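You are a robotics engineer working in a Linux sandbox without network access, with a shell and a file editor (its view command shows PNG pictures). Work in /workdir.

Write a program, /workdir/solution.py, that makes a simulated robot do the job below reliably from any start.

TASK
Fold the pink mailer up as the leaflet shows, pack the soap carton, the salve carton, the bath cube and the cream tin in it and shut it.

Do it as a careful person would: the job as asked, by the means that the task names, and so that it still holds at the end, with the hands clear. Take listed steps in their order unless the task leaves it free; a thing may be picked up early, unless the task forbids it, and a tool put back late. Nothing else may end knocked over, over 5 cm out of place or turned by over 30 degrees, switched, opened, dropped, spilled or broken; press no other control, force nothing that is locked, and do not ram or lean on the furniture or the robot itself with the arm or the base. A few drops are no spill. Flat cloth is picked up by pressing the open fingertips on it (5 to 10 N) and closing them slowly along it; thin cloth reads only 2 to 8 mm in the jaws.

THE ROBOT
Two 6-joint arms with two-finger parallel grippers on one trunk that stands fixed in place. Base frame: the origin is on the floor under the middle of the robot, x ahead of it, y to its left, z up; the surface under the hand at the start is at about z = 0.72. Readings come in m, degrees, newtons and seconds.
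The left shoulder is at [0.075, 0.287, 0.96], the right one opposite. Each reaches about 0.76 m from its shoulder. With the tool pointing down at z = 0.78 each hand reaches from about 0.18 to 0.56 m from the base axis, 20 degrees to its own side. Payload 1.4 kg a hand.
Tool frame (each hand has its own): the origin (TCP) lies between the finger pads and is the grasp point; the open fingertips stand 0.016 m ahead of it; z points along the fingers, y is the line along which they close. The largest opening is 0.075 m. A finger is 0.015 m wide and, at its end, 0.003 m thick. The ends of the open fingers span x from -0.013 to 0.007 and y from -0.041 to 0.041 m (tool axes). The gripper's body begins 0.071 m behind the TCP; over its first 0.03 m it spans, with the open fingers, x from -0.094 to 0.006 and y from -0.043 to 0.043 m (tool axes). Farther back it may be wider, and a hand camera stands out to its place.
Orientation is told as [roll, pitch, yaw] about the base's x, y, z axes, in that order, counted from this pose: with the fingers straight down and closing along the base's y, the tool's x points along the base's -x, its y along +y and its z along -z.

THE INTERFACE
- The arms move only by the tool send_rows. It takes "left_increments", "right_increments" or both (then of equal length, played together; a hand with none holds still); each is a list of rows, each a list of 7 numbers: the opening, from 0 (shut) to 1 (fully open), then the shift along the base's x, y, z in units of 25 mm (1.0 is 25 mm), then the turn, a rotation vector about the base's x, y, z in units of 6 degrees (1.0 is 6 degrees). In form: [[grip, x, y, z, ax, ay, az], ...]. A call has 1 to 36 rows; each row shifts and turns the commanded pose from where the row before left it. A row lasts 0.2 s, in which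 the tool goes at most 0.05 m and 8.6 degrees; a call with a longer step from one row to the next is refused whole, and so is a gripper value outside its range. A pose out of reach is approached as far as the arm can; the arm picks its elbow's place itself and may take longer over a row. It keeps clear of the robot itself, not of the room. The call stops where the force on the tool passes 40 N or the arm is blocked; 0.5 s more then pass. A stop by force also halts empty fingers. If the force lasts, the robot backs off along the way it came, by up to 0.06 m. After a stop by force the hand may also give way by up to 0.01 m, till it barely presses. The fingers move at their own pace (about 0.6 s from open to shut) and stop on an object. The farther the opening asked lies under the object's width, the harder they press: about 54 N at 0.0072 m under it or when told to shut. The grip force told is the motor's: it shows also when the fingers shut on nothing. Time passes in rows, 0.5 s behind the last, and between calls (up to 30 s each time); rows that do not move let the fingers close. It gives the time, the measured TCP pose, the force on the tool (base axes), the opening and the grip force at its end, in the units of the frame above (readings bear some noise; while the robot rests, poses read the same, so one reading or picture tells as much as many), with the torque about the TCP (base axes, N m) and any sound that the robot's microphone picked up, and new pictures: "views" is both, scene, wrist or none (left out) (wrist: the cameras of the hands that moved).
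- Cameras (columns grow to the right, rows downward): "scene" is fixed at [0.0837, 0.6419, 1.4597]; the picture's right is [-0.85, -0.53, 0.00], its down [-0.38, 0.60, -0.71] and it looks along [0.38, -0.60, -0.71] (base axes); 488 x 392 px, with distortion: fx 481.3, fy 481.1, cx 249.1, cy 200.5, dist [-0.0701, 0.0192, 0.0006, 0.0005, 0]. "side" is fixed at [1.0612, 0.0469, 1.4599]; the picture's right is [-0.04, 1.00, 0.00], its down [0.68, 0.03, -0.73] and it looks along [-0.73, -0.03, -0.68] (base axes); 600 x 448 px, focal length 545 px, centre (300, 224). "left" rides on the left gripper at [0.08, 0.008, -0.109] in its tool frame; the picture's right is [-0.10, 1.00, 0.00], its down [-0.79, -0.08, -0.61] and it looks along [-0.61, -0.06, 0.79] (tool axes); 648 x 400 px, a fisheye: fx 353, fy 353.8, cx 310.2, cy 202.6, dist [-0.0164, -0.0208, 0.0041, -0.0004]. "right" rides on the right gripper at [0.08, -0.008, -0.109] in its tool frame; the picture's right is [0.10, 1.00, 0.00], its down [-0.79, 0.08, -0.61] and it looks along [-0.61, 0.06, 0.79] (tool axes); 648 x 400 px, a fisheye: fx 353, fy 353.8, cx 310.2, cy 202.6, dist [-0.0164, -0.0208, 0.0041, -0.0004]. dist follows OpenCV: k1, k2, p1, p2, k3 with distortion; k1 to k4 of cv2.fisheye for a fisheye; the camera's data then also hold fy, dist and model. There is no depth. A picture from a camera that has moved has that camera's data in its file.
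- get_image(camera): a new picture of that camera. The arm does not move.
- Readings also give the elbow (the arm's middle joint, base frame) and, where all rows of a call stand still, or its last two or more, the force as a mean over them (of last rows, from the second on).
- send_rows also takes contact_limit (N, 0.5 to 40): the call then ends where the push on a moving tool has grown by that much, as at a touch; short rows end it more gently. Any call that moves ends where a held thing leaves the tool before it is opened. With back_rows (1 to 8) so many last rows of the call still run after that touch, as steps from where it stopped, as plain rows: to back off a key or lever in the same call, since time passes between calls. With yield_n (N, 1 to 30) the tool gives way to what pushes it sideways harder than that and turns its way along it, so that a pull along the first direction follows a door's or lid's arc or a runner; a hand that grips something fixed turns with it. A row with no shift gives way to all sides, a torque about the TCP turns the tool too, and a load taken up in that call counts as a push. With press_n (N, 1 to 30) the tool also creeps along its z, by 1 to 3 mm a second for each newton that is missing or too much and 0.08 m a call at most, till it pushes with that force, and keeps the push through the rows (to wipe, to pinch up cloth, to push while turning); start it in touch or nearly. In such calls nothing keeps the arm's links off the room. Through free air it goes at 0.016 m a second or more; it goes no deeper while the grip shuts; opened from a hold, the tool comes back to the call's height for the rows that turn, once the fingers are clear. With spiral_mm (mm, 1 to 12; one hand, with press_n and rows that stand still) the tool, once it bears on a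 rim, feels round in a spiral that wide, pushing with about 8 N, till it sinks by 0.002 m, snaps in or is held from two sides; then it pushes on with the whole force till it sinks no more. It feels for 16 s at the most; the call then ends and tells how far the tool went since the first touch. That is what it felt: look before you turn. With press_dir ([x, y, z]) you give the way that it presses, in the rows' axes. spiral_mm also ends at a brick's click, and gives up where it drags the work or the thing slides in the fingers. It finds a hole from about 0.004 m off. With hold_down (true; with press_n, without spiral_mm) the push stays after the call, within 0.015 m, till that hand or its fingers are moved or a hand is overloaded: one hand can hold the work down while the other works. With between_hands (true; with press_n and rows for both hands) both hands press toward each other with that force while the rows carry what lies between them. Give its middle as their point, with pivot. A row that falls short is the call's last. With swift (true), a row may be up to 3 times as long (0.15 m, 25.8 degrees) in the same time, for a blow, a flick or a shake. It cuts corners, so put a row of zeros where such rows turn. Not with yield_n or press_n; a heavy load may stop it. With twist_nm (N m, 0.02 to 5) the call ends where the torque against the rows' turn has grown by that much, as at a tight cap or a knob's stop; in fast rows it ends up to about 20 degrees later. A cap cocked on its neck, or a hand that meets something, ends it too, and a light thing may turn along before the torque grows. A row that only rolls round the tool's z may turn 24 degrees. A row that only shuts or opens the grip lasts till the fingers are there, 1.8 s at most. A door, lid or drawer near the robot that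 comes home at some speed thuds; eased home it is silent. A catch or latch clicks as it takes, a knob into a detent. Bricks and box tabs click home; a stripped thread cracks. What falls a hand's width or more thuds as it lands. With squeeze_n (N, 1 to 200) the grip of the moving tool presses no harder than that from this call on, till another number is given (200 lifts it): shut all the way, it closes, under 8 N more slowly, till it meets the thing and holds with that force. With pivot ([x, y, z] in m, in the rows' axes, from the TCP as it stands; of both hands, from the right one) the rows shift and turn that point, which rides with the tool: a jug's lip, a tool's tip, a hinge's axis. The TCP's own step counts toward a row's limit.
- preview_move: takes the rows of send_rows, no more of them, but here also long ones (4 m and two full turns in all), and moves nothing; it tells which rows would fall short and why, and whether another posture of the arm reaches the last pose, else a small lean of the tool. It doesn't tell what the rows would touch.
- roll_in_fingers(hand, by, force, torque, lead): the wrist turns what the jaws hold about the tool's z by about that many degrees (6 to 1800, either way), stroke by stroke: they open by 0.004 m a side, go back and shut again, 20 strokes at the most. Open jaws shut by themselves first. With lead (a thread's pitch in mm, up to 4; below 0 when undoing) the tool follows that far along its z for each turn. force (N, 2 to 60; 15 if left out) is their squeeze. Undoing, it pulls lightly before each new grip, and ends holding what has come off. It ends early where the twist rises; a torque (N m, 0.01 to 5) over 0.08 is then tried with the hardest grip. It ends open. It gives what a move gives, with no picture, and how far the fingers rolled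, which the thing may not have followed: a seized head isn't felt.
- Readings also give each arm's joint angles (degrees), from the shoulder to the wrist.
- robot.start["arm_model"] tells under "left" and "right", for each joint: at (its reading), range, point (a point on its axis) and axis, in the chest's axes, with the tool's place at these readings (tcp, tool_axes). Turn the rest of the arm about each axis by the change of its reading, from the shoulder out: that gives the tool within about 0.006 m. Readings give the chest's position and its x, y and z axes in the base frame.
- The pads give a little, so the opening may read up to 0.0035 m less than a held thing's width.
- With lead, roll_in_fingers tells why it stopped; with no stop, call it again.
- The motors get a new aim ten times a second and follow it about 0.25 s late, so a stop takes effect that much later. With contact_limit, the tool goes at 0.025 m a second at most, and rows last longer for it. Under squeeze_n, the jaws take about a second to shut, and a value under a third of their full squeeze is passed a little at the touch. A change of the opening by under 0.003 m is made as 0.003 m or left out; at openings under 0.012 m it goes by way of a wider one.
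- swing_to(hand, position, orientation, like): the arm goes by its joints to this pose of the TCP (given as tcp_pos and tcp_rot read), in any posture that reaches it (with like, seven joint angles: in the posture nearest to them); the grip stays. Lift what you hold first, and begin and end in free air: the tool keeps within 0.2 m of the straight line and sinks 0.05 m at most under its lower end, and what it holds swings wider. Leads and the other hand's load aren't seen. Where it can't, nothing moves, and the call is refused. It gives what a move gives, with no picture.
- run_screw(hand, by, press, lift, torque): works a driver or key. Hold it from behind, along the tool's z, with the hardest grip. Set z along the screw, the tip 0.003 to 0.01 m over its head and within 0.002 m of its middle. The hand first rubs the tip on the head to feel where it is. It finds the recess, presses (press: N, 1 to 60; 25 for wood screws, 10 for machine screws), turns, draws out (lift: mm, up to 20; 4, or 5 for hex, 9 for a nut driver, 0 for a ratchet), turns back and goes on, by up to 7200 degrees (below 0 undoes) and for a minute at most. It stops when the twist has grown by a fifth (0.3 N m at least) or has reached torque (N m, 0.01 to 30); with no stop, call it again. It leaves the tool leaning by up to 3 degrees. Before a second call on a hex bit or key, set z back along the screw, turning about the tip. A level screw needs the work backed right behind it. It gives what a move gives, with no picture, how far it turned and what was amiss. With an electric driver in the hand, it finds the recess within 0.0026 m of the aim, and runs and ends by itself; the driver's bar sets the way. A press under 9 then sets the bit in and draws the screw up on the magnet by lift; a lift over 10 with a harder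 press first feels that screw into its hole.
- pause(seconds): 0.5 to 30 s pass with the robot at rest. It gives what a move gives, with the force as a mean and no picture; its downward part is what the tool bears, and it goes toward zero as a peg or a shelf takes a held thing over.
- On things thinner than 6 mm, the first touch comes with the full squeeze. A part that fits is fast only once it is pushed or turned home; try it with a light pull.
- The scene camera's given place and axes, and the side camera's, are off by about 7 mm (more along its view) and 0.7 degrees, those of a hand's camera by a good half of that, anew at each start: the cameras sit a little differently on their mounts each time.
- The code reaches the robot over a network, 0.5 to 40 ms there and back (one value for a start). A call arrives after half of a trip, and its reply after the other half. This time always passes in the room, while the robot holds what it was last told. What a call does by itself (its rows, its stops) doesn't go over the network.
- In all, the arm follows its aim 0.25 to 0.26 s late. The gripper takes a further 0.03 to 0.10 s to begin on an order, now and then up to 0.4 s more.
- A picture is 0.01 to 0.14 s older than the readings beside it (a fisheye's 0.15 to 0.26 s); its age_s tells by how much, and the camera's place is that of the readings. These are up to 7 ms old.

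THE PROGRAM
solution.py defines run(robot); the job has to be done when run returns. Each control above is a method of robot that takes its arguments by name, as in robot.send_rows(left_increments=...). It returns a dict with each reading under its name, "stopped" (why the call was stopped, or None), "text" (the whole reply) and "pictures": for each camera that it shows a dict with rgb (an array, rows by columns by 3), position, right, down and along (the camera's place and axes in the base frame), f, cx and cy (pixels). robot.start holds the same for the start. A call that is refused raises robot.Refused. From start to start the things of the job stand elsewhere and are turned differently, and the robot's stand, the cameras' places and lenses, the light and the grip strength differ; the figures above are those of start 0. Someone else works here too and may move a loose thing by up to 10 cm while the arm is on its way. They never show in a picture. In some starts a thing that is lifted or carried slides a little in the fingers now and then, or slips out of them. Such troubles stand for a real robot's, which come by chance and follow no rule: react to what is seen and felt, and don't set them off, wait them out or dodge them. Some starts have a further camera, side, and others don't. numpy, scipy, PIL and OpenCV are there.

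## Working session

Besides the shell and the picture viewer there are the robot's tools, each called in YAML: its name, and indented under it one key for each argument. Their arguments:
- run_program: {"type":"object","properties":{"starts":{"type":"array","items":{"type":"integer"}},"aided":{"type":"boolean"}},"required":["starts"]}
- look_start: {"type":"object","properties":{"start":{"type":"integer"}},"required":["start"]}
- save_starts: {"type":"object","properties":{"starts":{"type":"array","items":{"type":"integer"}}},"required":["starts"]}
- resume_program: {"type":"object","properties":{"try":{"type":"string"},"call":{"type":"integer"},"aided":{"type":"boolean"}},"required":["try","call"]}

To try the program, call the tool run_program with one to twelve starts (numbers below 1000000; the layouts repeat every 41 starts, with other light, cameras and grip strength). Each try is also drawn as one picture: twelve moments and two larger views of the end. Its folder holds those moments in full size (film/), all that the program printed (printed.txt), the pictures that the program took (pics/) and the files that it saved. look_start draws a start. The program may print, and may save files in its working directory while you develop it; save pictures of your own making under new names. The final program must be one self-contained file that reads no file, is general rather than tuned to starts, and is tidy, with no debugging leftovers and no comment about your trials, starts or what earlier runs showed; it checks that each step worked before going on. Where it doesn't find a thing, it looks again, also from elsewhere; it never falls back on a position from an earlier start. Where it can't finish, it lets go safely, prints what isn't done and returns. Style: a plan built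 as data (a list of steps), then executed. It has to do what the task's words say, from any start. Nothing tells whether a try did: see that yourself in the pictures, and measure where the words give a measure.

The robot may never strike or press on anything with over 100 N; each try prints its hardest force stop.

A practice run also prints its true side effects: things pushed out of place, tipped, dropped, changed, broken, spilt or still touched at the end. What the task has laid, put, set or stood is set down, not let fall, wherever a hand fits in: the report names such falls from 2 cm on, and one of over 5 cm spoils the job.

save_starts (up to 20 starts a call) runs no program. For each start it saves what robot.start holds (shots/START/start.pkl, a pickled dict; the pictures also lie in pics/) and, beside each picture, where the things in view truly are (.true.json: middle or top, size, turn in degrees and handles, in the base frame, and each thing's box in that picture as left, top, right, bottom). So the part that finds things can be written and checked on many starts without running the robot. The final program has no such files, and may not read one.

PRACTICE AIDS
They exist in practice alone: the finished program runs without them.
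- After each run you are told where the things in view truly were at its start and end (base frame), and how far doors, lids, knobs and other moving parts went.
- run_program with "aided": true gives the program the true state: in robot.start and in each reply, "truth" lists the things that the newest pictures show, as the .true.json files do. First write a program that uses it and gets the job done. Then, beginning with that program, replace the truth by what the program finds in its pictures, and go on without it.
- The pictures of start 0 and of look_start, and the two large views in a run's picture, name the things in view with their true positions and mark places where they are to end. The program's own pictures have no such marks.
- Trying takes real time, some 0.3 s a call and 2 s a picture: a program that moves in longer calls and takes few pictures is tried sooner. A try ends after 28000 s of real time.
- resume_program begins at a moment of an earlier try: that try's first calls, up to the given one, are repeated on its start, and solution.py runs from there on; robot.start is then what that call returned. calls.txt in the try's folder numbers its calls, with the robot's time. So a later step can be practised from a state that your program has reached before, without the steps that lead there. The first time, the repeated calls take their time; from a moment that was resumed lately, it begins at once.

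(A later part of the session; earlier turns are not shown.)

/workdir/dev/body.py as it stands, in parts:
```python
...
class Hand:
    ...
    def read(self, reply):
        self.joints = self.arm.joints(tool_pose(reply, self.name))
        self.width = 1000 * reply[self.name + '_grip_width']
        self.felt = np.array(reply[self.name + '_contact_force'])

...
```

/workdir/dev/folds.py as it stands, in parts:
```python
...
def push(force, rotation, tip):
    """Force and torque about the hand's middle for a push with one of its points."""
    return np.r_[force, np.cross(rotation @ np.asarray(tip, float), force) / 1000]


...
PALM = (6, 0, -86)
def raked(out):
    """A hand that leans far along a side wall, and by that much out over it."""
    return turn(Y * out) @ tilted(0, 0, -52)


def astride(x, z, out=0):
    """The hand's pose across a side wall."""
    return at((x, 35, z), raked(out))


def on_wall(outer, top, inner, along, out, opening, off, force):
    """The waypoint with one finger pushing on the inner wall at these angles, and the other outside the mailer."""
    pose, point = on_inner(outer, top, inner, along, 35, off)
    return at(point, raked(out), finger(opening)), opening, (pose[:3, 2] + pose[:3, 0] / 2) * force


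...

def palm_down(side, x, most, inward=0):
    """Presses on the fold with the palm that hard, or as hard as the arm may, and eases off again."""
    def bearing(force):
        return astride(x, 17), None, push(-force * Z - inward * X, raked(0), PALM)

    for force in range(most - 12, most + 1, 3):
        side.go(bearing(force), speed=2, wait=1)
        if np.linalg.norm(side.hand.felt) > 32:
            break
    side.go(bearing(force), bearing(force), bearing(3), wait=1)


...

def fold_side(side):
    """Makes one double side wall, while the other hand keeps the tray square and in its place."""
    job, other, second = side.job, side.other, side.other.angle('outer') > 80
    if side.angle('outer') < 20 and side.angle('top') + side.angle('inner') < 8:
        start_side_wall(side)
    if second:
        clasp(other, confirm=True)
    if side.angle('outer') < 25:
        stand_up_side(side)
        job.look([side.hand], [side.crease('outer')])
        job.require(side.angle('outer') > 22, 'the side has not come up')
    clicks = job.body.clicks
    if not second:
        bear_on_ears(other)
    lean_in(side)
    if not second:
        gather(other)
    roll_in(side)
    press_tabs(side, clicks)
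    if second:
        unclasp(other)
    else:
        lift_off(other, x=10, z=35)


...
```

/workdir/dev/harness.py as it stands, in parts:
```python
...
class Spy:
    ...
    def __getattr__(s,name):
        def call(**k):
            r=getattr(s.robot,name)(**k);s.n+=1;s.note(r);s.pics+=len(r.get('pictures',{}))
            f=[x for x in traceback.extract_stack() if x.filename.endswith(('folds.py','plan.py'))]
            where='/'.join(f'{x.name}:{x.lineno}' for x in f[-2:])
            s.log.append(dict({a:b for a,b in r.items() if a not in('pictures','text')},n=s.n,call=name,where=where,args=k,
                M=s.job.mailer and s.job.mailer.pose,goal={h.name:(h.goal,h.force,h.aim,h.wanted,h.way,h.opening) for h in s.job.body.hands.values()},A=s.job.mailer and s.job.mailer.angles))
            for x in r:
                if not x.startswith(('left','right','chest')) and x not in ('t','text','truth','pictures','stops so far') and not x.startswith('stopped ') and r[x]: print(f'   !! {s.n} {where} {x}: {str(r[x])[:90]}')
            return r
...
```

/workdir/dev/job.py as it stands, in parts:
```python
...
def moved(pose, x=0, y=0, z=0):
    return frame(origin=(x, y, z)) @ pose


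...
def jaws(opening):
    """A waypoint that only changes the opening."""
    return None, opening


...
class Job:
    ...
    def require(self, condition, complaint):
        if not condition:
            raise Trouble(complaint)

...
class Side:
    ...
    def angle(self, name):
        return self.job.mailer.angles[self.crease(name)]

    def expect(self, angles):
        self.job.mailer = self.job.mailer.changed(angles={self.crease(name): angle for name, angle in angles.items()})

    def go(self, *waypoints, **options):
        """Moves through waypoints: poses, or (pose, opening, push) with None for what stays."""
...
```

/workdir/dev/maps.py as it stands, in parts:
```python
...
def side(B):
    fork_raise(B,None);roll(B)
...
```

resume_program:
  try: "088_start3"
  call: 337
  aided: true

```text
start 3: the program ran to its end; ended at 800 s after 94 calls; force stops 0; side effects: none; picture: runs/106_start3/film.png
truly, at the start (base frame, m): pink mailer middle [0.449, 0.122, 0.721], turned -95.0 degrees; soap carton middle [0.391, 0.396, 0.73], turned -108.0 degrees; pink mailer inside top [0.453, 0.121, 0.723], turned -95.0 degrees; salve carton middle [0.347, -0.232, 0.73], turned -91.0 degrees; bath cube middle [0.456, 0.406, 0.731], turned -93.0 degrees; cream tin middle [0.476, -0.248, 0.729], turned -112.0 degrees; pink mailer right front ear middle [0.356, 0.011, 0.721], turned to -0.0 degrees (shut 90.0, open 0.0); pink mailer right inner wall middle [0.431, -0.069, 0.721], turned to 0.0 degrees (shut 90.0, open 0.0); pink mailer right wall top middle [0.434, -0.037, 0.721], turned to 0.0 degrees (shut 90.0, open 0.0); pink mailer right outer wall middle [0.437, -0.005, 0.721], turned to -0.0 degrees (shut 90.0, open 0.0);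 pink mailer right back ear middle [0.519, -0.004, 0.721], turned to 0.0 degrees (shut 90.0, open 0.0); pink mailer front wall middle [0.367, 0.13, 0.721], turned to 0.0 degrees (shut 90.0, open 0.0); pink mailer back wall middle [0.532, 0.114, 0.721], turned to -0.0 degrees (shut 90.0, open 0.0); pink mailer right lid wing middle [0.603, -0.002, 0.721], turned to 0.0 degrees (shut 90.0, open 0.0); pink mailer left front ear middle [0.379, 0.248, 0.721], turned to -0.0 degrees (shut 90.0, open 0.0); pink mailer lid middle [0.613, 0.106, 0.721], turned to -0.0 degrees (shut 90.0, open 0.0)
truly, at the end (base frame, m): pink mailer middle [0.422, -0.007, 0.721], turned -92.0 degrees; soap carton middle [0.353, 0.423, 0.73], turned -108.0 degrees; pink mailer inside top [0.426, -0.007, 0.723], turned -92.0 degrees; salve carton middle [0.352, -0.366, 0.73], turned -121.0 degrees; bath cube middle [0.456, 0.406, 0.731], turned -93.0 degrees; cream tin middle [0.512, -0.354, 0.729], turned -110.0 degrees; pink mailer right lid wing middle [0.495, -0.117, 0.83], turned to -1.3 degrees (shut 90.0, open 0.0); pink mailer left lid wing middle [0.5, 0.099, 0.83], turned to 0.1 degrees (shut 90.0, open 0.0); pink mailer right wall top middle [0.418, -0.141, 0.771], turned to 39.5 degrees (shut 90.0, open 0.0); pink mailer right inner wall middle [0.419, -0.113, 0.78], turned to 76.9 degrees (shut 90.0, open 0.0); pink mailer left inner wall middle [0.427, 0.184, 0.728], turned to 13.3 degrees (shut 90.0, open 0.0); pink mailer right back ear middle [0.455, -0.107, 0.753], turned to 80.4 degrees (shut 90.0, open 0.0); pink mailer right outer wall middle [0.418, -0.123, 0.744], turned to 51.7 degrees (shut 90.0, open 0.0); pink mailer left back ear middle [0.461, 0.091, 0.753],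 turned to 79.4 degrees (shut 90.0, open 0.0); pink mailer left wall top middle [0.426, 0.153, 0.722], turned to -0.5 degrees (shut 90.0, open 0.0); pink mailer left front ear middle [0.39, 0.092, 0.752], turned to 82.5 degrees (shut 90.0, open 0.0)
truly, parts that move: pink mailer right front ear turns from 90 (shut) to 0 (open) degrees: -0 at the start, -0 to 90.1 on the way, 84.7 at the end; pink mailer right inner wall turns from 90 (shut) to 0 (open) degrees: 0 at the start, 0 to 128.2 on the way, 76.9 at the end; pink mailer right wall top turns from 90 (shut) to 0 (open) degrees: 0 at the start, -0.4 to 69.8 on the way, 39.5 at the end; pink mailer right outer wall turns from 90 (shut) to 0 (open) degrees: -0 at the start, -0 to 90.5 on the way, 51.7 at the end; pink mailer right back ear turns from 90 (shut) to 0 (open) degrees: 0 at the start, 0 to 90.1 on the way, 80.4 at the end; pink mailer front wall turns from 90 (shut) to 0 (open) degrees: 0 at the start, 0 to 82 on the way, 82 at the end; pink mailer back wall turns from 90 (shut) to 0 (open) degrees: -0 at the start, -0 to 91.7 on the way, 79 at the end; pink mailer right lid wing turns from 90 (shut) to 0 (open) degrees: 0 at the start, -4.1 to 0 on the way, -1.3 at the end
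resumed 088_start3 6
fold the right side wall: the tabs do not click
STOPPED could not fold the right side wall
end [6] call 431 t 800 real 256 cpu 5 pics 33
```

```bash
cd /workdir; cut -c1-150 $(ls -d runs/* | tail -1)/out.txt | tail -n +5
```

```text
  354 look l at [425.  -3. -91.] moved [1.9 1.1 0.1] ERR [2.1 0.1 0.1]
    362 >palm_down Rtop 13.0 Rinner 128.2 Router 90.4 w 41.2 1 [80.  29.8 20.9] box [-0. -0. -0.] 0
    370 ('<', [-5.1, -3.0, 25.8]) Rtop 17.2 Rinner 126.8 Router 90.4 w 41.2 3 [81.7 32.  21.9] box [-0. -0. -0.] 0
    375 >palm_down Rtop 52.7 Rinner 122.9 Router 90.5 w 11.2 5 [96.4 32.3 22.6] box [-1. -0. -1.] 0
    383 ('<', [-2.2, -1.6, 28.9]) Rtop 69.8 Rinner 110.2 Router 90.0 w 9.2 8 [97.7 32.7 18.4] box [-1. -0. -1.] 0
    387 >palm_down Rtop 62.7 Rinner 117.0 Router 90.3 w 8.7 28 [97.  32.6 21. ] box [-1. -0. -1.] 0
    395 ('<', [-6.6, -4.4, 32.1]) Rtop 63.6 Rinner 116.2 Router 90.3 w 8.7 28 [97.7 33.5 19.6] box [-1. -0. -0.] 0
    399 >palm_down Rtop 60.6 Rinner 119.0 Router 90.4 w 9.0 11 [97.7 32.6 22.8] box [-1. -0. -1.] 0
    407 ('<', [-4.3, -3.1, 30.3]) Rtop 69.6 Rinner 110.4 Router 90.0 w 9.2 9 [96.5 32.4 18.5] box [-1. -0. -0.] 0
    411 >palm_down Rtop 61.7 Rinner 118.0 Router 90.4 w 8.4 28 [97.1 33.2 21.4] box [-0. -0. -1.] 0
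    419 ('<', [-5.1, -2.1, 29.5]) Rtop 62.0 Rinner 117.6 Router 90.4 w 8.7 28 [97.7 33.5 20.1] box [-0. -0. -1.] 0
fold the right side wall: the tabs do not click
  431 look lr at [424.  -3. -91.] moved [-0.4  0.5 -0.2] ERR [-0.3  0.   0.9] Router 73(52) Rinner 63(77) | Rtop 40~40 front 82~83 back 79~80
STOPPED could not fold the right side wall
end [6] call 431 t 800 real 256 cpu 5 pics 33
```

```bash
cd /workdir/dev; python3 - <<'E'
s=open('folds.py').read()
a=s.index('def palm_down(');b=s.index('def fold_side')
s=s[:a]+'''def on_palm(x, force, inward=0, opening=None):
    """The waypoint with the palm bearing on a side wall's fold."""
    return astride(x, 18), opening, push(-force * Z - inward * X, raked(0), PALM)


def palm_down(side, x, most, slant=0.0):
    """Presses on the fold that hard, or as hard as the arm may."""
    for force in range(most - 12, most + 1, 3):
        side.go(on_palm(x, force, slant * force), speed=2, wait=1)
        if np.linalg.norm(side.hand.felt) > 33:
            break
    side.go(on_palm(x, force, slant * force), wait=1)


def roll_in(side):
    """Bends the side over its ears, creases its top with the palm and squeezes the inner wall to the outer one."""
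    if side.angle('top') + side.angle('inner') < 60:
        side.go(on_wall(90, 14, 26, 15, 35, 52, 1, 3), on_wall(90, 38, 32, 12, 40, 38, 0, 4.5), speed=5)
    side.expect({'outer': 50, 'top': 40, 'inner': 55})
    side.go(on_wall(90, 45, 50, 18, 25, 40, 0, 4), on_wall(90, 45, 75, 32, 6, 46, 0, 2.6), (astride(76, 26), 48, (-1, 0, -3)), speed=5)
    side.go(on_palm(76, 10, 3), on_palm(76, 12, 5, 66), speed=2, wait=1)
    palm_down(side, 72, 25, slant=0.42)
    side.go(on_palm(75, 10, 3), on_palm(77, 6, 2, 48), (astride(84, 24), 34, (0, 0, -1)), (astride(92, 24), 17, (0, 0, -1)),
            (astride(95, 22), 0, ()), wait=3, speed=2, squeeze_n=200)
    side.job.require(6 < side.hand.width < 11.5, 'the side wall does not close')


def press_tabs(side, clicks):
    """Holds the inner wall's tabs over their slots with a light pinch and presses them home."""
    tight = side.hand.width
    for less in (0.3, 1, 0, 1.6):
        if side.job.body.clicks < clicks + 2:
            side.go(on_palm(95, 2), (astride(95, 23), 14, ()), wait=2)
            side.go(jaws(tight - less), wait=4)
            palm_down(side, 95, 28)
    side.job.require(side.job.body.clicks > clicks, 'the tabs do not click')
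    side.expect({'outer': 90, 'top': 90, 'inner': 90})
    side.go(on_palm(95, 2), (astride(95, 21), 18, ()), wait=2)
    palm_down(side, 95, 24)
    side.go(on_palm(95, 2), (astride(95, 24), 24, ()), speed=3)
    side.go(moved(astride(95, 80), y=-25), speed=10)


'''+s[b:]
open('folds.py','w').write(s)
E
```

```text
(no output)
```

resume_program:
  try: "088_start3"
  call: 337
  aided: true

```text
start 3: the program ran to its end; ended at 756 s after 47 calls; force stops 0; side effects: none; picture: runs/107_start3/film.png
truly, at the start (base frame, m): pink mailer middle [0.449, 0.122, 0.721], turned -95.0 degrees; soap carton middle [0.391, 0.396, 0.73], turned -108.0 degrees; pink mailer inside top [0.453, 0.121, 0.723], turned -95.0 degrees; salve carton middle [0.347, -0.232, 0.73], turned -91.0 degrees; bath cube middle [0.456, 0.406, 0.731], turned -93.0 degrees; cream tin middle [0.476, -0.248, 0.729], turned -112.0 degrees; pink mailer right front ear middle [0.356, 0.011, 0.721], turned to -0.0 degrees (shut 90.0, open 0.0); pink mailer right inner wall middle [0.431, -0.069, 0.721], turned to 0.0 degrees (shut 90.0, open 0.0); pink mailer right wall top middle [0.434, -0.037, 0.721], turned to 0.0 degrees (shut 90.0, open 0.0); pink mailer right outer wall middle [0.437, -0.005, 0.721], turned to -0.0 degrees (shut 90.0, open 0.0); pink mailer right back ear middle [0.519, -0.004, 0.721], turned to 0.0 degrees (shut 90.0, open 0.0); pink mailer front wall middle [0.367, 0.13, 0.721], turned to 0.0 degrees (shut 90.0, open 0.0); pink mailer back wall middle [0.532, 0.114, 0.721], turned to -0.0 degrees (shut 90.0, open 0.0); pink mailer right lid wing middle [0.603, -0.002, 0.721], turned to 0.0 degrees (shut 90.0, open 0.0); pink mailer left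 front ear middle [0.379, 0.248, 0.721], turned to -0.0 degrees (shut 90.0, open 0.0); pink mailer lid middle [0.613, 0.106, 0.721], turned to -0.0 degrees (shut 90.0, open 0.0)
truly, at the end (base frame, m): pink mailer middle [0.422, -0.003, 0.721], turned -92.0 degrees; soap carton middle [0.353, 0.423, 0.73], turned -108.0 degrees; pink mailer inside top [0.426, -0.003, 0.723], turned -92.0 degrees; salve carton middle [0.352, -0.366, 0.73], turned -121.0 degrees; bath cube middle [0.456, 0.406, 0.731], turned -93.0 degrees; cream tin middle [0.512, -0.354, 0.729], turned -110.0 degrees; pink mailer left lid wing middle [0.505, 0.103, 0.83], turned to 0.1 degrees (shut 90.0, open 0.0); pink mailer right lid wing middle [0.498, -0.113, 0.83], turned to -1.4 degrees (shut 90.0, open 0.0); pink mailer right inner wall middle [0.418, -0.134, 0.79], turned to 69.6 degrees (shut 90.0, open 0.0); pink mailer right wall top middle [0.418, -0.146, 0.763], turned to 8.2 degrees (shut 90.0, open 0.0); pink mailer left inner wall middle [0.429, 0.188, 0.728], turned to 13.3 degrees (shut 90.0, open 0.0); pink mailer left back ear middle [0.463, 0.095, 0.754], turned to 79.2 degrees (shut 90.0, open 0.0); pink mailer right back ear middle [0.456, -0.103, 0.754], turned to 79.9 degrees (shut 90.0, open 0.0); pink mailer right outer wall middle [0.418, -0.123, 0.741], turned to 41.7 degrees (shut 90.0, open 0.0); pink mailer left wall top middle [0.428, 0.157, 0.722], turned to -0.5 degrees (shut 90.0, open 0.0); pink mailer left front ear middle [0.391, 0.097, 0.752], turned to 82.3 degrees (shut 90.0, open 0.0)
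truly, parts that move: pink mailer right front ear turns from 90 (shut) to 0 (open) degrees: -0 at the start, -0 to 90.5 on the way, 84.7 at the end; pink mailer right inner wall turns from 90 (shut) to 0 (open) degrees: 0 at the start, 0 to 120 on the way, 69.6 at the end; pink mailer right wall top turns from 90 (shut) to 0 (open) degrees: 0 at the start, -0.4 to 22.2 on the way, 8.2 at the end; pink mailer right outer wall turns from 90 (shut) to 0 (open) degrees: -0 at the start, -0 to 90.5 on the way, 41.7 at the end; pink mailer right back ear turns from 90 (shut) to 0 (open) degrees: 0 at the start, 0 to 90.3 on the way, 79.9 at the end; pink mailer front wall turns from 90 (shut) to 0 (open) degrees: 0 at the start, 0 to 81.1 on the way, 81.1 at the end; pink mailer back wall turns from 90 (shut) to 0 (open) degrees: -0 at the start, -0 to 92.3 on the way, 78.4 at the end; pink mailer right lid wing turns from 90 (shut) to 0 (open) degrees: 0 at the start, -4 to 0 on the way, -1.4 at the end
resumed 088_start3 6
fold the right side wall: the side wall does not close
STOPPED could not fold the right side wall
end [6] call 384 t 755 real 146 cpu 6 pics 17
```

```bash
cd /workdir; cut -c1-150 $(ls -d runs/* | tail -1)/out.txt | tail -n +5
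```

```text
  354 look l at [425.  -3. -91.] moved [1.6 1.3 0.1] ERR [2.  0.3 0.1]
    363 >palm_down Rtop 11.1 Rinner 101.8 Router 88.1 w 65.8 2 [70.7 28.  21.2] box [-0. -1. -1.] 0
    371 ('<', [-3.9, -7.0, 30.3]) Rtop 22.2 Rinner 91.4 Router 90.4 w 66.1 4 [67.3 27.3 18.6] box [-0. -0. -1.] 0
fold the right side wall: the side wall does not close
  384 look lr at [425.   1. -92.] moved [ 0.9  5.3 -0.6] ERR [1.1 0.9 0.4] Router 40(42) Rinner 42(70) | Rtop 8~40 front 81~84 back 78~93
STOPPED could not fold the right side wall
end [6] call 384 t 755 real 146 cpu 6 pics 17
```

```bash
cd /workdir; ls; wc -l dev/*.py; cat solution.py
```

```text
dev
dry.sh
pics
runs
shots
solution.py
start0
    34 dev/an.py
   270 dev/body.py
    17 dev/build.py
    38 dev/cal0.py
    24 dev/cal1.py
    42 dev/calib.py
    31 dev/cam.py
    56 dev/dry.py
    68 dev/fit0.py
   371 dev/folds.py
   113 dev/geo.py
   143 dev/harness.py
   333 dev/job.py
    67 dev/kin.py
   396 dev/lab.py
    11 dev/ls.py
    52 dev/maps.py
   107 dev/model.py
    16 dev/mont.py
    68 dev/off.py
    17 dev/parts.py
   332 dev/plan.py
   108 dev/rig.py
   246 dev/sight.py
   137 dev/things.py
    23 dev/vt.py
  3120 total
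import sys; sys.path.insert(0,'/workdir/dev')
from harness import *
import folds as F
def watch(name):
    f=getattr(F,name)
    def g(side,*a,**k):
        spy=side.job.robot
        if side.job.rehearsing: return f(side,*a,**k)
        spy.show('>'+name,side,('top','inner','outer'),cams='scene side')
        try: return f(side,*a,**k)
        finally: spy.show(('<',spy.log[-2].get(side.name+'_contact_force')),side,('top','inner','outer'),cams='scene side')
    setattr(F,name,g)
watch('palm_down')
run=session(resume=('088_start3',6),stop=7,attempts=1)
```

```bash
cd /workdir/dev; cat folds.py
```

```text
from job import *

# ---------------------------------------------------------------- folding the tray


def finger(opening):
    """The end of one finger, in the hand's frame; with a negative opening, of the other."""
    return 0, opening / 2, 0


def push(force, rotation, tip):
    """Force and torque about the hand's middle for a push with one of its points."""
    return np.r_[force, np.cross(rotation @ np.asarray(tip, float), force) / 1000]


def panel(name, angles):
    return BLANK.poses(angles)[name]


def hold_down(side, x, y, rotation, force):
    side.approach(at((x, y, 28), rotation), 0)
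    side.go(at((x, y, 3), rotation), load(0, 0, -force), speed=8)


def lift_off(side, x=0, z=30):
    side.go(load(), moved(side.here, x=x, z=z))


def prise_up(side, edge, y, span, roll):
    """Lifts a flat flap: one finger pins the card behind its crease while the other grips its edge and rolls it up."""
    anchor, level = (edge - span, y, CARD), math.degrees(CARD / span)

    def stand(lean, pin, toe):
        rotation = tilted(0, lean)
        return (at(anchor, rotation, finger(span)), None,
                push(-pin * Z, rotation, finger(span)) + push(-toe * Z, rotation, finger(-span)))

    start = stand(level, 0, 0)[0]
    side.approach(moved(start, z=30), min(OPEN, span + 13), confirm=True)
    side.go(moved(start, z=8), start, stand(level, 4, 4), speed=6, wait=1)
    side.go(jaws(span), wait=3)
    side.go(stand(level, 22, 5), wait=1)
    side.go(jaws(span - 8), wait=4, squeeze_n=10)
    side.go(stand(level, 22, 2.5), stand(level, 22, 0),
            *(stand(-angle, 22, -min(2, angle / 2.5)) for angle in (0, 2, 5, *np.linspace(9, roll, 4))), wait=2)
    top, _, pin = stand(-roll, 17.6, 0)
    side.go((None, min(OPEN, span + 14), pin), (moved(top, x=4), None, ()),
            at(np.add(anchor, (4, 0, 45)), tilted(), finger(span)), squeeze_n=200)


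# For each wall: the hand's slant on the ear, how far along it and at what angle it is taken, where and how the other
# hand holds the blank meanwhile, and the crank's way as (wall's angle, ear's angle, upward push).
CRANKS = {
    'back': (28, 32, 66, (60, 0, tilted(0, 25, 0), 10),
             ((15, 55, 1), (30, 48, 1), (60, 28, 0), (90, 0, -1), (110, -15, -3), (125, -24, -4), (140, -30, -5))),
    'front': (43, 24, 60, (55, -15, tilted(90, 25, -10), 8),
              ((30, 42, 0), (60, 30, 0), (75, 15, 0), (90, -8, -1), (105, -25, -3), (120, -30, -4), (142, -36, -5))),
}


def raise_wall(side, wall):
    """Takes the wall by its ear and cranks it well past upright, so that it stands when it springs back."""
    slant, along, taken, holder, way = CRANKS[wall]
    s, ear, rest, fork = (1 if wall == 'back' else -1), wall + ' ear', side.angle(wall), 36

    def on_ear(bend, fold, slant=slant, along=along, height=41, opening=0, lag=0):
        rotation = turn(-Y * lag) @ turn(Z * s * slant) @ tilted(0, 90)
        return panel('right ' + ear, {wall: bend, 'right ' + ear: fold}) @ at(
            (95 + along, s * (54 + height), 0 if opening else CARD / 2), rotation, finger(-opening))

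    def under(x, y, z):
        return panel(wall, {wall: rest}) @ at((x, s * y, z), turn(Z * s * 10) @ tilted(0, 52), finger(-fork))

    if side.angle(ear) < 10 and rest < 8:
        prise_up(side, 145, s * 76, 64, 29)
        side.expect({ear: 15})
    side.approach(under(160, 88, 14), fork, confirm=True)
    hold_down(side.other, *holder)
    side.go(under(150, 87, 5.5), under(135, 85, 5.5), speed=6)
    side.go(*(on_ear(rest, fold, slant * share, 38, 36, fork, lag) for fold, lag, share in
              ((30, 15, 0.45), (45, 10, 0.7), (taken, 4, 1))), on_ear(rest, taken, opening=fork), speed=6)
    side.go(*((on_ear(rest, taken, opening=fork * share), fork * share) for share in (0.75, 0.5, 0.25, 0)), wait=3)
    side.expect({ear: taken})
    side.job.require(side.hand.width > 1.2, f'the {ear} is not in the fingers')
    lift_off(side.other, x=10, z=20)
    side.job.stand_back(side.other.hand)
    way = [(on_ear(bend, fold), None, (0, 0, force)) for bend, fold, force in way if bend > rest + 10]
    side.go(*way, speed=6)
    side.job.pause(6)
    side.go(*way[-2:-4:-1], (way[-4][0], None, ()), speed=8)
    side.go(jaws(24), jaws(24), drawn_back(side.here, 50), speed=10)
    side.expect({wall: 70, ear: -3})


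# The way of the shut fingers behind each ear: its angle; how far along it, up it and off it they are; their lean.
SWEEPS = {
    'back': ((0, 66, 28, 20, 0, 55, -5), (0, 35, 28, 20, 0, 55, -5), (25, 33, 26, 13, 0, 50, -20),
             (50, 35, 22, 6, 0, 45, -27), (90, 41, 17, 4, 0, 32, -38), (125, 42, 16, 5, 0, 25, -42),
             (160, 42, 16, 5, 0, 10, -45)),
    'front': ((0, 66, 26, 22, -45, 32, -20), (0, 34, 26, 22, -45, 32, -20), (45, 38, 22, 6, -30, 36, -25),
              (90, 42, 16, 4, -10, 38, -20), (125, 42, 16, 6, 0, 35, -15), (160, 42, 16, 7, 0, 28, -6)),
}


def fold_ears(side):
    """Sweeps both ears of one side far in, so that they spring back to a right angle."""
    hold_down(side.other, 140, 0, tilted(60, 20, -10), 14)
    for wall, sweep in SWEEPS.items():
        s, ear, way = (1 if wall == 'back' else -1), wall + ' ear', []
        if wall == 'front' or side.angle(ear) < 40:
            for fold, along, height, off, *lean in sweep:
                pose = panel('right ' + ear, {wall: side.angle(wall), 'right ' + ear: fold})
                way.append((at(carry(pose, (95 + along, s * (54 + height), -off)), tilted(*lean)), 0,
                            pose[:3, 2] * 0.8 * (fold > 30)))
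            side.approach(way[0][0], 0, confirm=wall == 'back')
            side.go(*way[1:], speed=8, wait=1)
            side.go((way[-2][0], 0, ()), way[-3][0], moved(way[-3][0], x=25), moved(way[-3][0], x=50, z=25), speed=12)
            side.expect({ear: 82})
    lift_off(side.other)


def start_side_wall(side):
    prise_up(side, 222.3, -26, 58.5, 35)
    side.expect({'top': 2, 'inner': 14})


def on_inner(outer, top, inner, along, y=0, off=0):
    """The inner wall's pose for these angles, and a point on its outer face."""
    pose = panel('right inner', {'right outer': outer, 'right top': top, 'right inner': inner})
    return pose, carry(pose, (163 + along, y, -off))


def clasp(side, confirm=False):
    """Takes hold of a finished side wall."""
    rotation = tilted(0, 0, -28)
    side.approach(at((95, -32, 80), rotation), 30, confirm)
    side.go(at((95, -12, 40), rotation), (at((95, -12, 39), rotation), 0), wait=3, speed=10, squeeze_n=20)
    side.go(load(0, 0, -12))


def unclasp(side):
    side.go(load(), (moved(side.here, z=1), 30), moved(side.here, y=-22, z=43), squeeze_n=200, speed=12)


def stand_up_side(side):
    """Gets a finger under the side's end and swings the side upright; it springs back about half way."""
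    fork, first = 36, side.other.angle('outer') < 80

    def under(point, out, back):
        return at(point, tilted(0, out, back), finger(-fork))

    def behind(outer, bend, out, back, along=44, off=0):
        return under(on_inner(outer, bend, bend, along, 0, off)[1], out, back)

    side.approach(under((235, 0, 14), 50, -8), fork, confirm=True)
    if first:
        hold_down(side.other, 55, 0, tilted(20, 15, -24), 14)
    side.go(under((225, 0, 5), 50, -8), under((212, 0, 5), 50, -8), speed=6)
    side.go(behind(6, 10, 50, -8), behind(25, 11, 50, -10), behind(50, 10, 45, -15), behind(75, 10, 40, -20),
            behind(90, 14, 35, -25), speed=8)
    side.go(behind(70, 10, 35, -25), behind(40, 9, 45, -15), behind(40, 9, 45, -15, 75, 10), speed=10)
    side.expect({'outer': 42, 'top': 1, 'inner': 16})
    if first:
        lift_off(side.other, z=70)


FLANK, SLOPE = (-22, 0, -18), tilted(-90, 44, 0)


def bear_on_ears(side):
    """Holds the mailer down with the flanks of the open fingers on this side's ears."""
    side.approach(at((99, 0, 78), SLOPE, FLANK), 74, confirm=True)
    side.go(at((99, 0, 60), SLOPE, FLANK), (None, None, push(-13 * Z, SLOPE, FLANK)), speed=6, wait=1)


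def gather(side):
    """Presses the ears down between the fingers, which draws the front and the back wall upright."""
    side.go((at((98, -1, 56), SLOPE, FLANK), 48), (at((97, -3, 49), SLOPE, FLANK), 22), speed=1.2, wait=1)
    side.expect({'front': 89, 'back': 90})


PALM = (6, 0, -86)


def raked(out):
    """A hand that leans far along a side wall, and by that much out over it."""
    return turn(Y * out) @ tilted(0, 0, -52)


def astride(x, z, out=0):
    """The hand's pose across a side wall."""
    return at((x, 35, z), raked(out))


def on_wall(outer, top, inner, along, out, opening, off, force):
    """The waypoint with one finger pushing on the inner wall at these angles, and the other outside the mailer."""
    pose, point = on_inner(outer, top, inner, along, 35, off)
    return at(point, raked(out), finger(opening)), opening, (pose[:3, 2] + pose[:3, 0] / 2) * force


def lean_in(side):
    """Brings the side nearly upright, so that it has passed the lid's wing."""
    rest, top, inner = map(side.angle, ('outer', 'top', 'inner'))
    out = max(20, 42 - (top + inner - 17) / 4)
    side.approach(*on_wall(rest, top, inner, 23, out, 60, 16, 0)[:2])
    side.go(on_wall(rest + 2, top, inner, 23, out, 60, 3, 0), on_wall(74, top + 3, inner + 3, 22, out - 7, 60, 2, 0.8), speed=6)


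def on_palm(x, force, inward=0, opening=None):
    """The waypoint with the palm bearing on a side wall's fold."""
    return astride(x, 18), opening, push(-force * Z - inward * X, raked(0), PALM)


def palm_down(side, x, most, slant=0.0):
    """Presses on the fold that hard, or as hard as the arm may."""
    for force in range(most - 12, most + 1, 3):
        side.go(on_palm(x, force, slant * force), speed=2, wait=1)
        if np.linalg.norm(side.hand.felt) > 33:
            break
    side.go(on_palm(x, force, slant * force), wait=1)


def roll_in(side):
    """Bends the side over its ears, creases its top with the palm and squeezes the inner wall to the outer one."""
    if side.angle('top') + side.angle('inner') < 60:
        side.go(on_wall(90, 14, 26, 15, 35, 52, 1, 3), on_wall(90, 38, 32, 12, 40, 38, 0, 4.5), speed=5)
    side.expect({'outer': 50, 'top': 40, 'inner': 55})
    side.go(on_wall(90, 45, 50, 18, 25, 40, 0, 4), on_wall(90, 45, 75, 32, 6, 46, 0, 2.6), (astride(76, 26), 48, (-1, 0, -3)), speed=5)
    side.go(on_palm(76, 10, 3), on_palm(76, 12, 5, 66), speed=2, wait=1)
    palm_down(side, 72, 25, slant=0.42)
    side.go(on_palm(75, 10, 3), on_palm(77, 6, 2, 48), (astride(84, 24), 34, (0, 0, -1)), (astride(92, 24), 17, (0, 0, -1)),
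            (astride(95, 22), 0, ()), wait=3, speed=2, squeeze_n=200)
    side.job.require(6 < side.hand.width < 11.5, 'the side wall does not close')


def press_tabs(side, clicks):
    """Holds the inner wall's tabs over their slots with a light pinch and presses them home."""
    tight = side.hand.width
    for less in (0.3, 1, 0, 1.6):
        if side.job.body.clicks < clicks + 2:
            side.go(on_palm(95, 2), (astride(95, 23), 14, ()), wait=2)
            side.go(jaws(tight - less), wait=4)
            palm_down(side, 95, 28)
    side.job.require(side.job.body.clicks > clicks, 'the tabs do not click')
    side.expect({'outer': 90, 'top': 90, 'inner': 90})
    side.go(on_palm(95, 2), (astride(95, 21), 18, ()), wait=2)
    palm_down(side, 95, 24)
    side.go(on_palm(95, 2), (astride(95, 24), 24, ()), speed=3)
    side.go(moved(astride(95, 80), y=-25), speed=10)


def fold_side(side):
    """Makes one double side wall, while the other hand keeps the tray square and in its place."""
    job, other, second = side.job, side.other, side.other.angle('outer') > 80
    if side.angle('outer') < 20 and side.angle('top') + side.angle('inner') < 8:
        start_side_wall(side)
    if second:
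        clasp(other, confirm=True)
    if side.angle('outer') < 25:
        stand_up_side(side)
        job.look([side.hand], [side.crease('outer')])
        job.require(side.angle('outer') > 22, 'the side has not come up')
    clicks = job.body.clicks
    if not second:
        bear_on_ears(other)
    lean_in(side)
    if not second:
        gather(other)
    roll_in(side)
    press_tabs(side, clicks)
    if second:
        unclasp(other)
    else:
        lift_off(other, x=10, z=35)


# ---------------------------------------------------------------- shutting the lid
# With the back wall upright, the lid's frame is the mailer's, turned about the lid's crease.


def lid_at(angle):
    return about((0, 54, 59.05), X * angle)


def on_wing(x, y, z=108, lid=0, out=72):
    return lid_at(lid) @ at((x, y, z), tilted(90, out, 0))


def hold_lid(side):
    """Pinches the lid across its flat wing."""
    lid = side.angle('lid')
    side.approach(on_wing(155, 54, 112, lid, 68), 34, confirm=True)
    side.go(on_wing(66, 54, 94, lid, 68), speed=10)
    side.go((on_wing(65, 54, 94, lid, 68), 0), wait=4, squeeze_n=40)
    side.job.require(side.hand.width > 1.2, 'the lid is not in the fingers')


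def fold_wing(side):
    """Sweeps the wing round with one finger and pinches it flat on the lid; the hand keeps holding both."""
    lid, opening = side.angle('lid'), 42
    swing = [(38, 18)] + [(39 * math.cos(a) + 4 * math.sin(a), 4 * math.cos(a) - 39 * math.sin(a))
                          for a in np.radians([15, 35, 60, 85, 105, 122])]
    way = [lid_at(lid) @ at((87 + x, 54 + y, 112), tilted(90, 72, 0), finger(opening)) for x, y in swing]
    side.approach(moved(way[0], x=22), opening)
    side.go(way[0])
    side.track(way[1:])
    side.go((on_wing(66, 51, lid=lid), 0, ()), speed=3, wait=4, squeeze_n=40)
    side.expect({'wing': 172})
    side.job.require(side.hand.width > 3.5, 'the wing is not folded')


def release_wing(side, lid):
    side.go((on_wing(72, 44, lid=lid), 28, ()), (on_wing(88, 42, lid=lid), 36), on_wing(130, 42, lid=lid),
            speed=5, squeeze_n=200)
    side.expect({'wing': 100})


def wedge(lid, tuck, back, along, x):
    """Pose and opening with the front finger on the tuck and the rear one on the lid."""
    front, rear = math.radians(180 - tuck - lid + back), math.radians(lid - back)
    opening = along * math.cos(front) * (math.tan(rear) + math.tan(front)) + 3
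    point = carry(panel('tuck', {'back': 90, 'lid': lid, 'tuck': tuck}), (x, 216.2 + along, 0))
    return at(point, tilted(90, 0, -back), finger(opening)), opening


def on_lid(lid, back, off, opening=72):
    """Pose and opening with the rear finger on the lid, that far from its end."""
    return at(carry(lid_at(lid), (30, 55.35, 163.5 - off)), tilted(90, 0, -back), finger(-opening)), opening


def fold_tuck(side, lid):
    """Sweeps the tuck down onto the wings and keeps it there between the fingers."""
    swing = [(40, 15)] + [(r * math.cos(a) + 3 * math.sin(a), 3 * math.cos(a) - r * math.sin(a))
                          for r, a in zip((41, 41, 41, 39, 35), np.radians([15, 35, 60, 85, 105]))]
    way = [lid_at(lid) @ at((35, 54 + y, 163.5 + z), tilted(90, 0, 3 - z / 8), finger(44)) for z, y in swing]
    side.approach(moved(way[0], z=22), 44)
    side.go(way[0])
    side.track(way[1:])
    side.go((*wedge(lid, 118, 10, 28, 35), (0, 0, -5)), speed=4, wait=1)
    side.expect({'tuck': 116})


def shut_lid(side):
    """Folds the wings and the tuck, leads the tuck in behind the front wall and presses the lid down."""
    job, other, rest = side.job, side.other, side.angle('lid')
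    hold_lid(other)
    fold_wing(side)
    grip = other.here
    other.go((grip, 34, ()), drawn_back(grip, 25), moved(drawn_back(grip, 25), x=70, z=15), speed=10, wait=1, squeeze_n=200)
    job.look([other.hand])
    fold_wing(other)
    release_wing(side, rest)
    other.go(on_wing(66, 51, lid=max(17, rest)), speed=5, wait=1)
    side.expect({'lid': max(15, rest)})
    job.look([side.hand], ['lid'])
    fold_tuck(side, side.angle('lid'))
    release_wing(other, side.angle('lid'))
    other.go(moved(other.here, x=50, z=20))
    side.go((*wedge(max(28, rest), 120, 16, 28, 35), (0, -1, -5)), speed=6)
    side.expect({'lid': max(28, rest)})
    rotation = tilted(0, 54, 5)
    other.approach(at((45, 78, 42), rotation), 0)
    other.go(at((14, 70, 32), rotation), at((12, 62, 32), rotation), speed=6)
    for lid, back, force in ((45, 25, (0, 1.5, -4.5)), (58, 30, (0, 3, -3.5)), (64, 33, (0, 3.5, -3)), (70, 36, (0, 3.5, -3))):
        side.go((*wedge(lid, 122, back, 30, 30), force), speed=5)
    for pose, force in ((on_lid(72, 25, 26, 50), 3), (on_lid(76, 15, 24), 4), (on_lid(84, 12, 24), 5), (on_lid(90, 10, 24), 12)):
        side.go((*pose, (0, 0, -force)), speed=4, wait=1)
    job.pause(8)
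    side.go(load(), on_lid(60, 10, 24)[0], speed=4)
    other.go(at((20, 72, 34), rotation), at((45, 78, 42), rotation), speed=8)
    side.expect({'lid': 90, 'tuck': 88})
```

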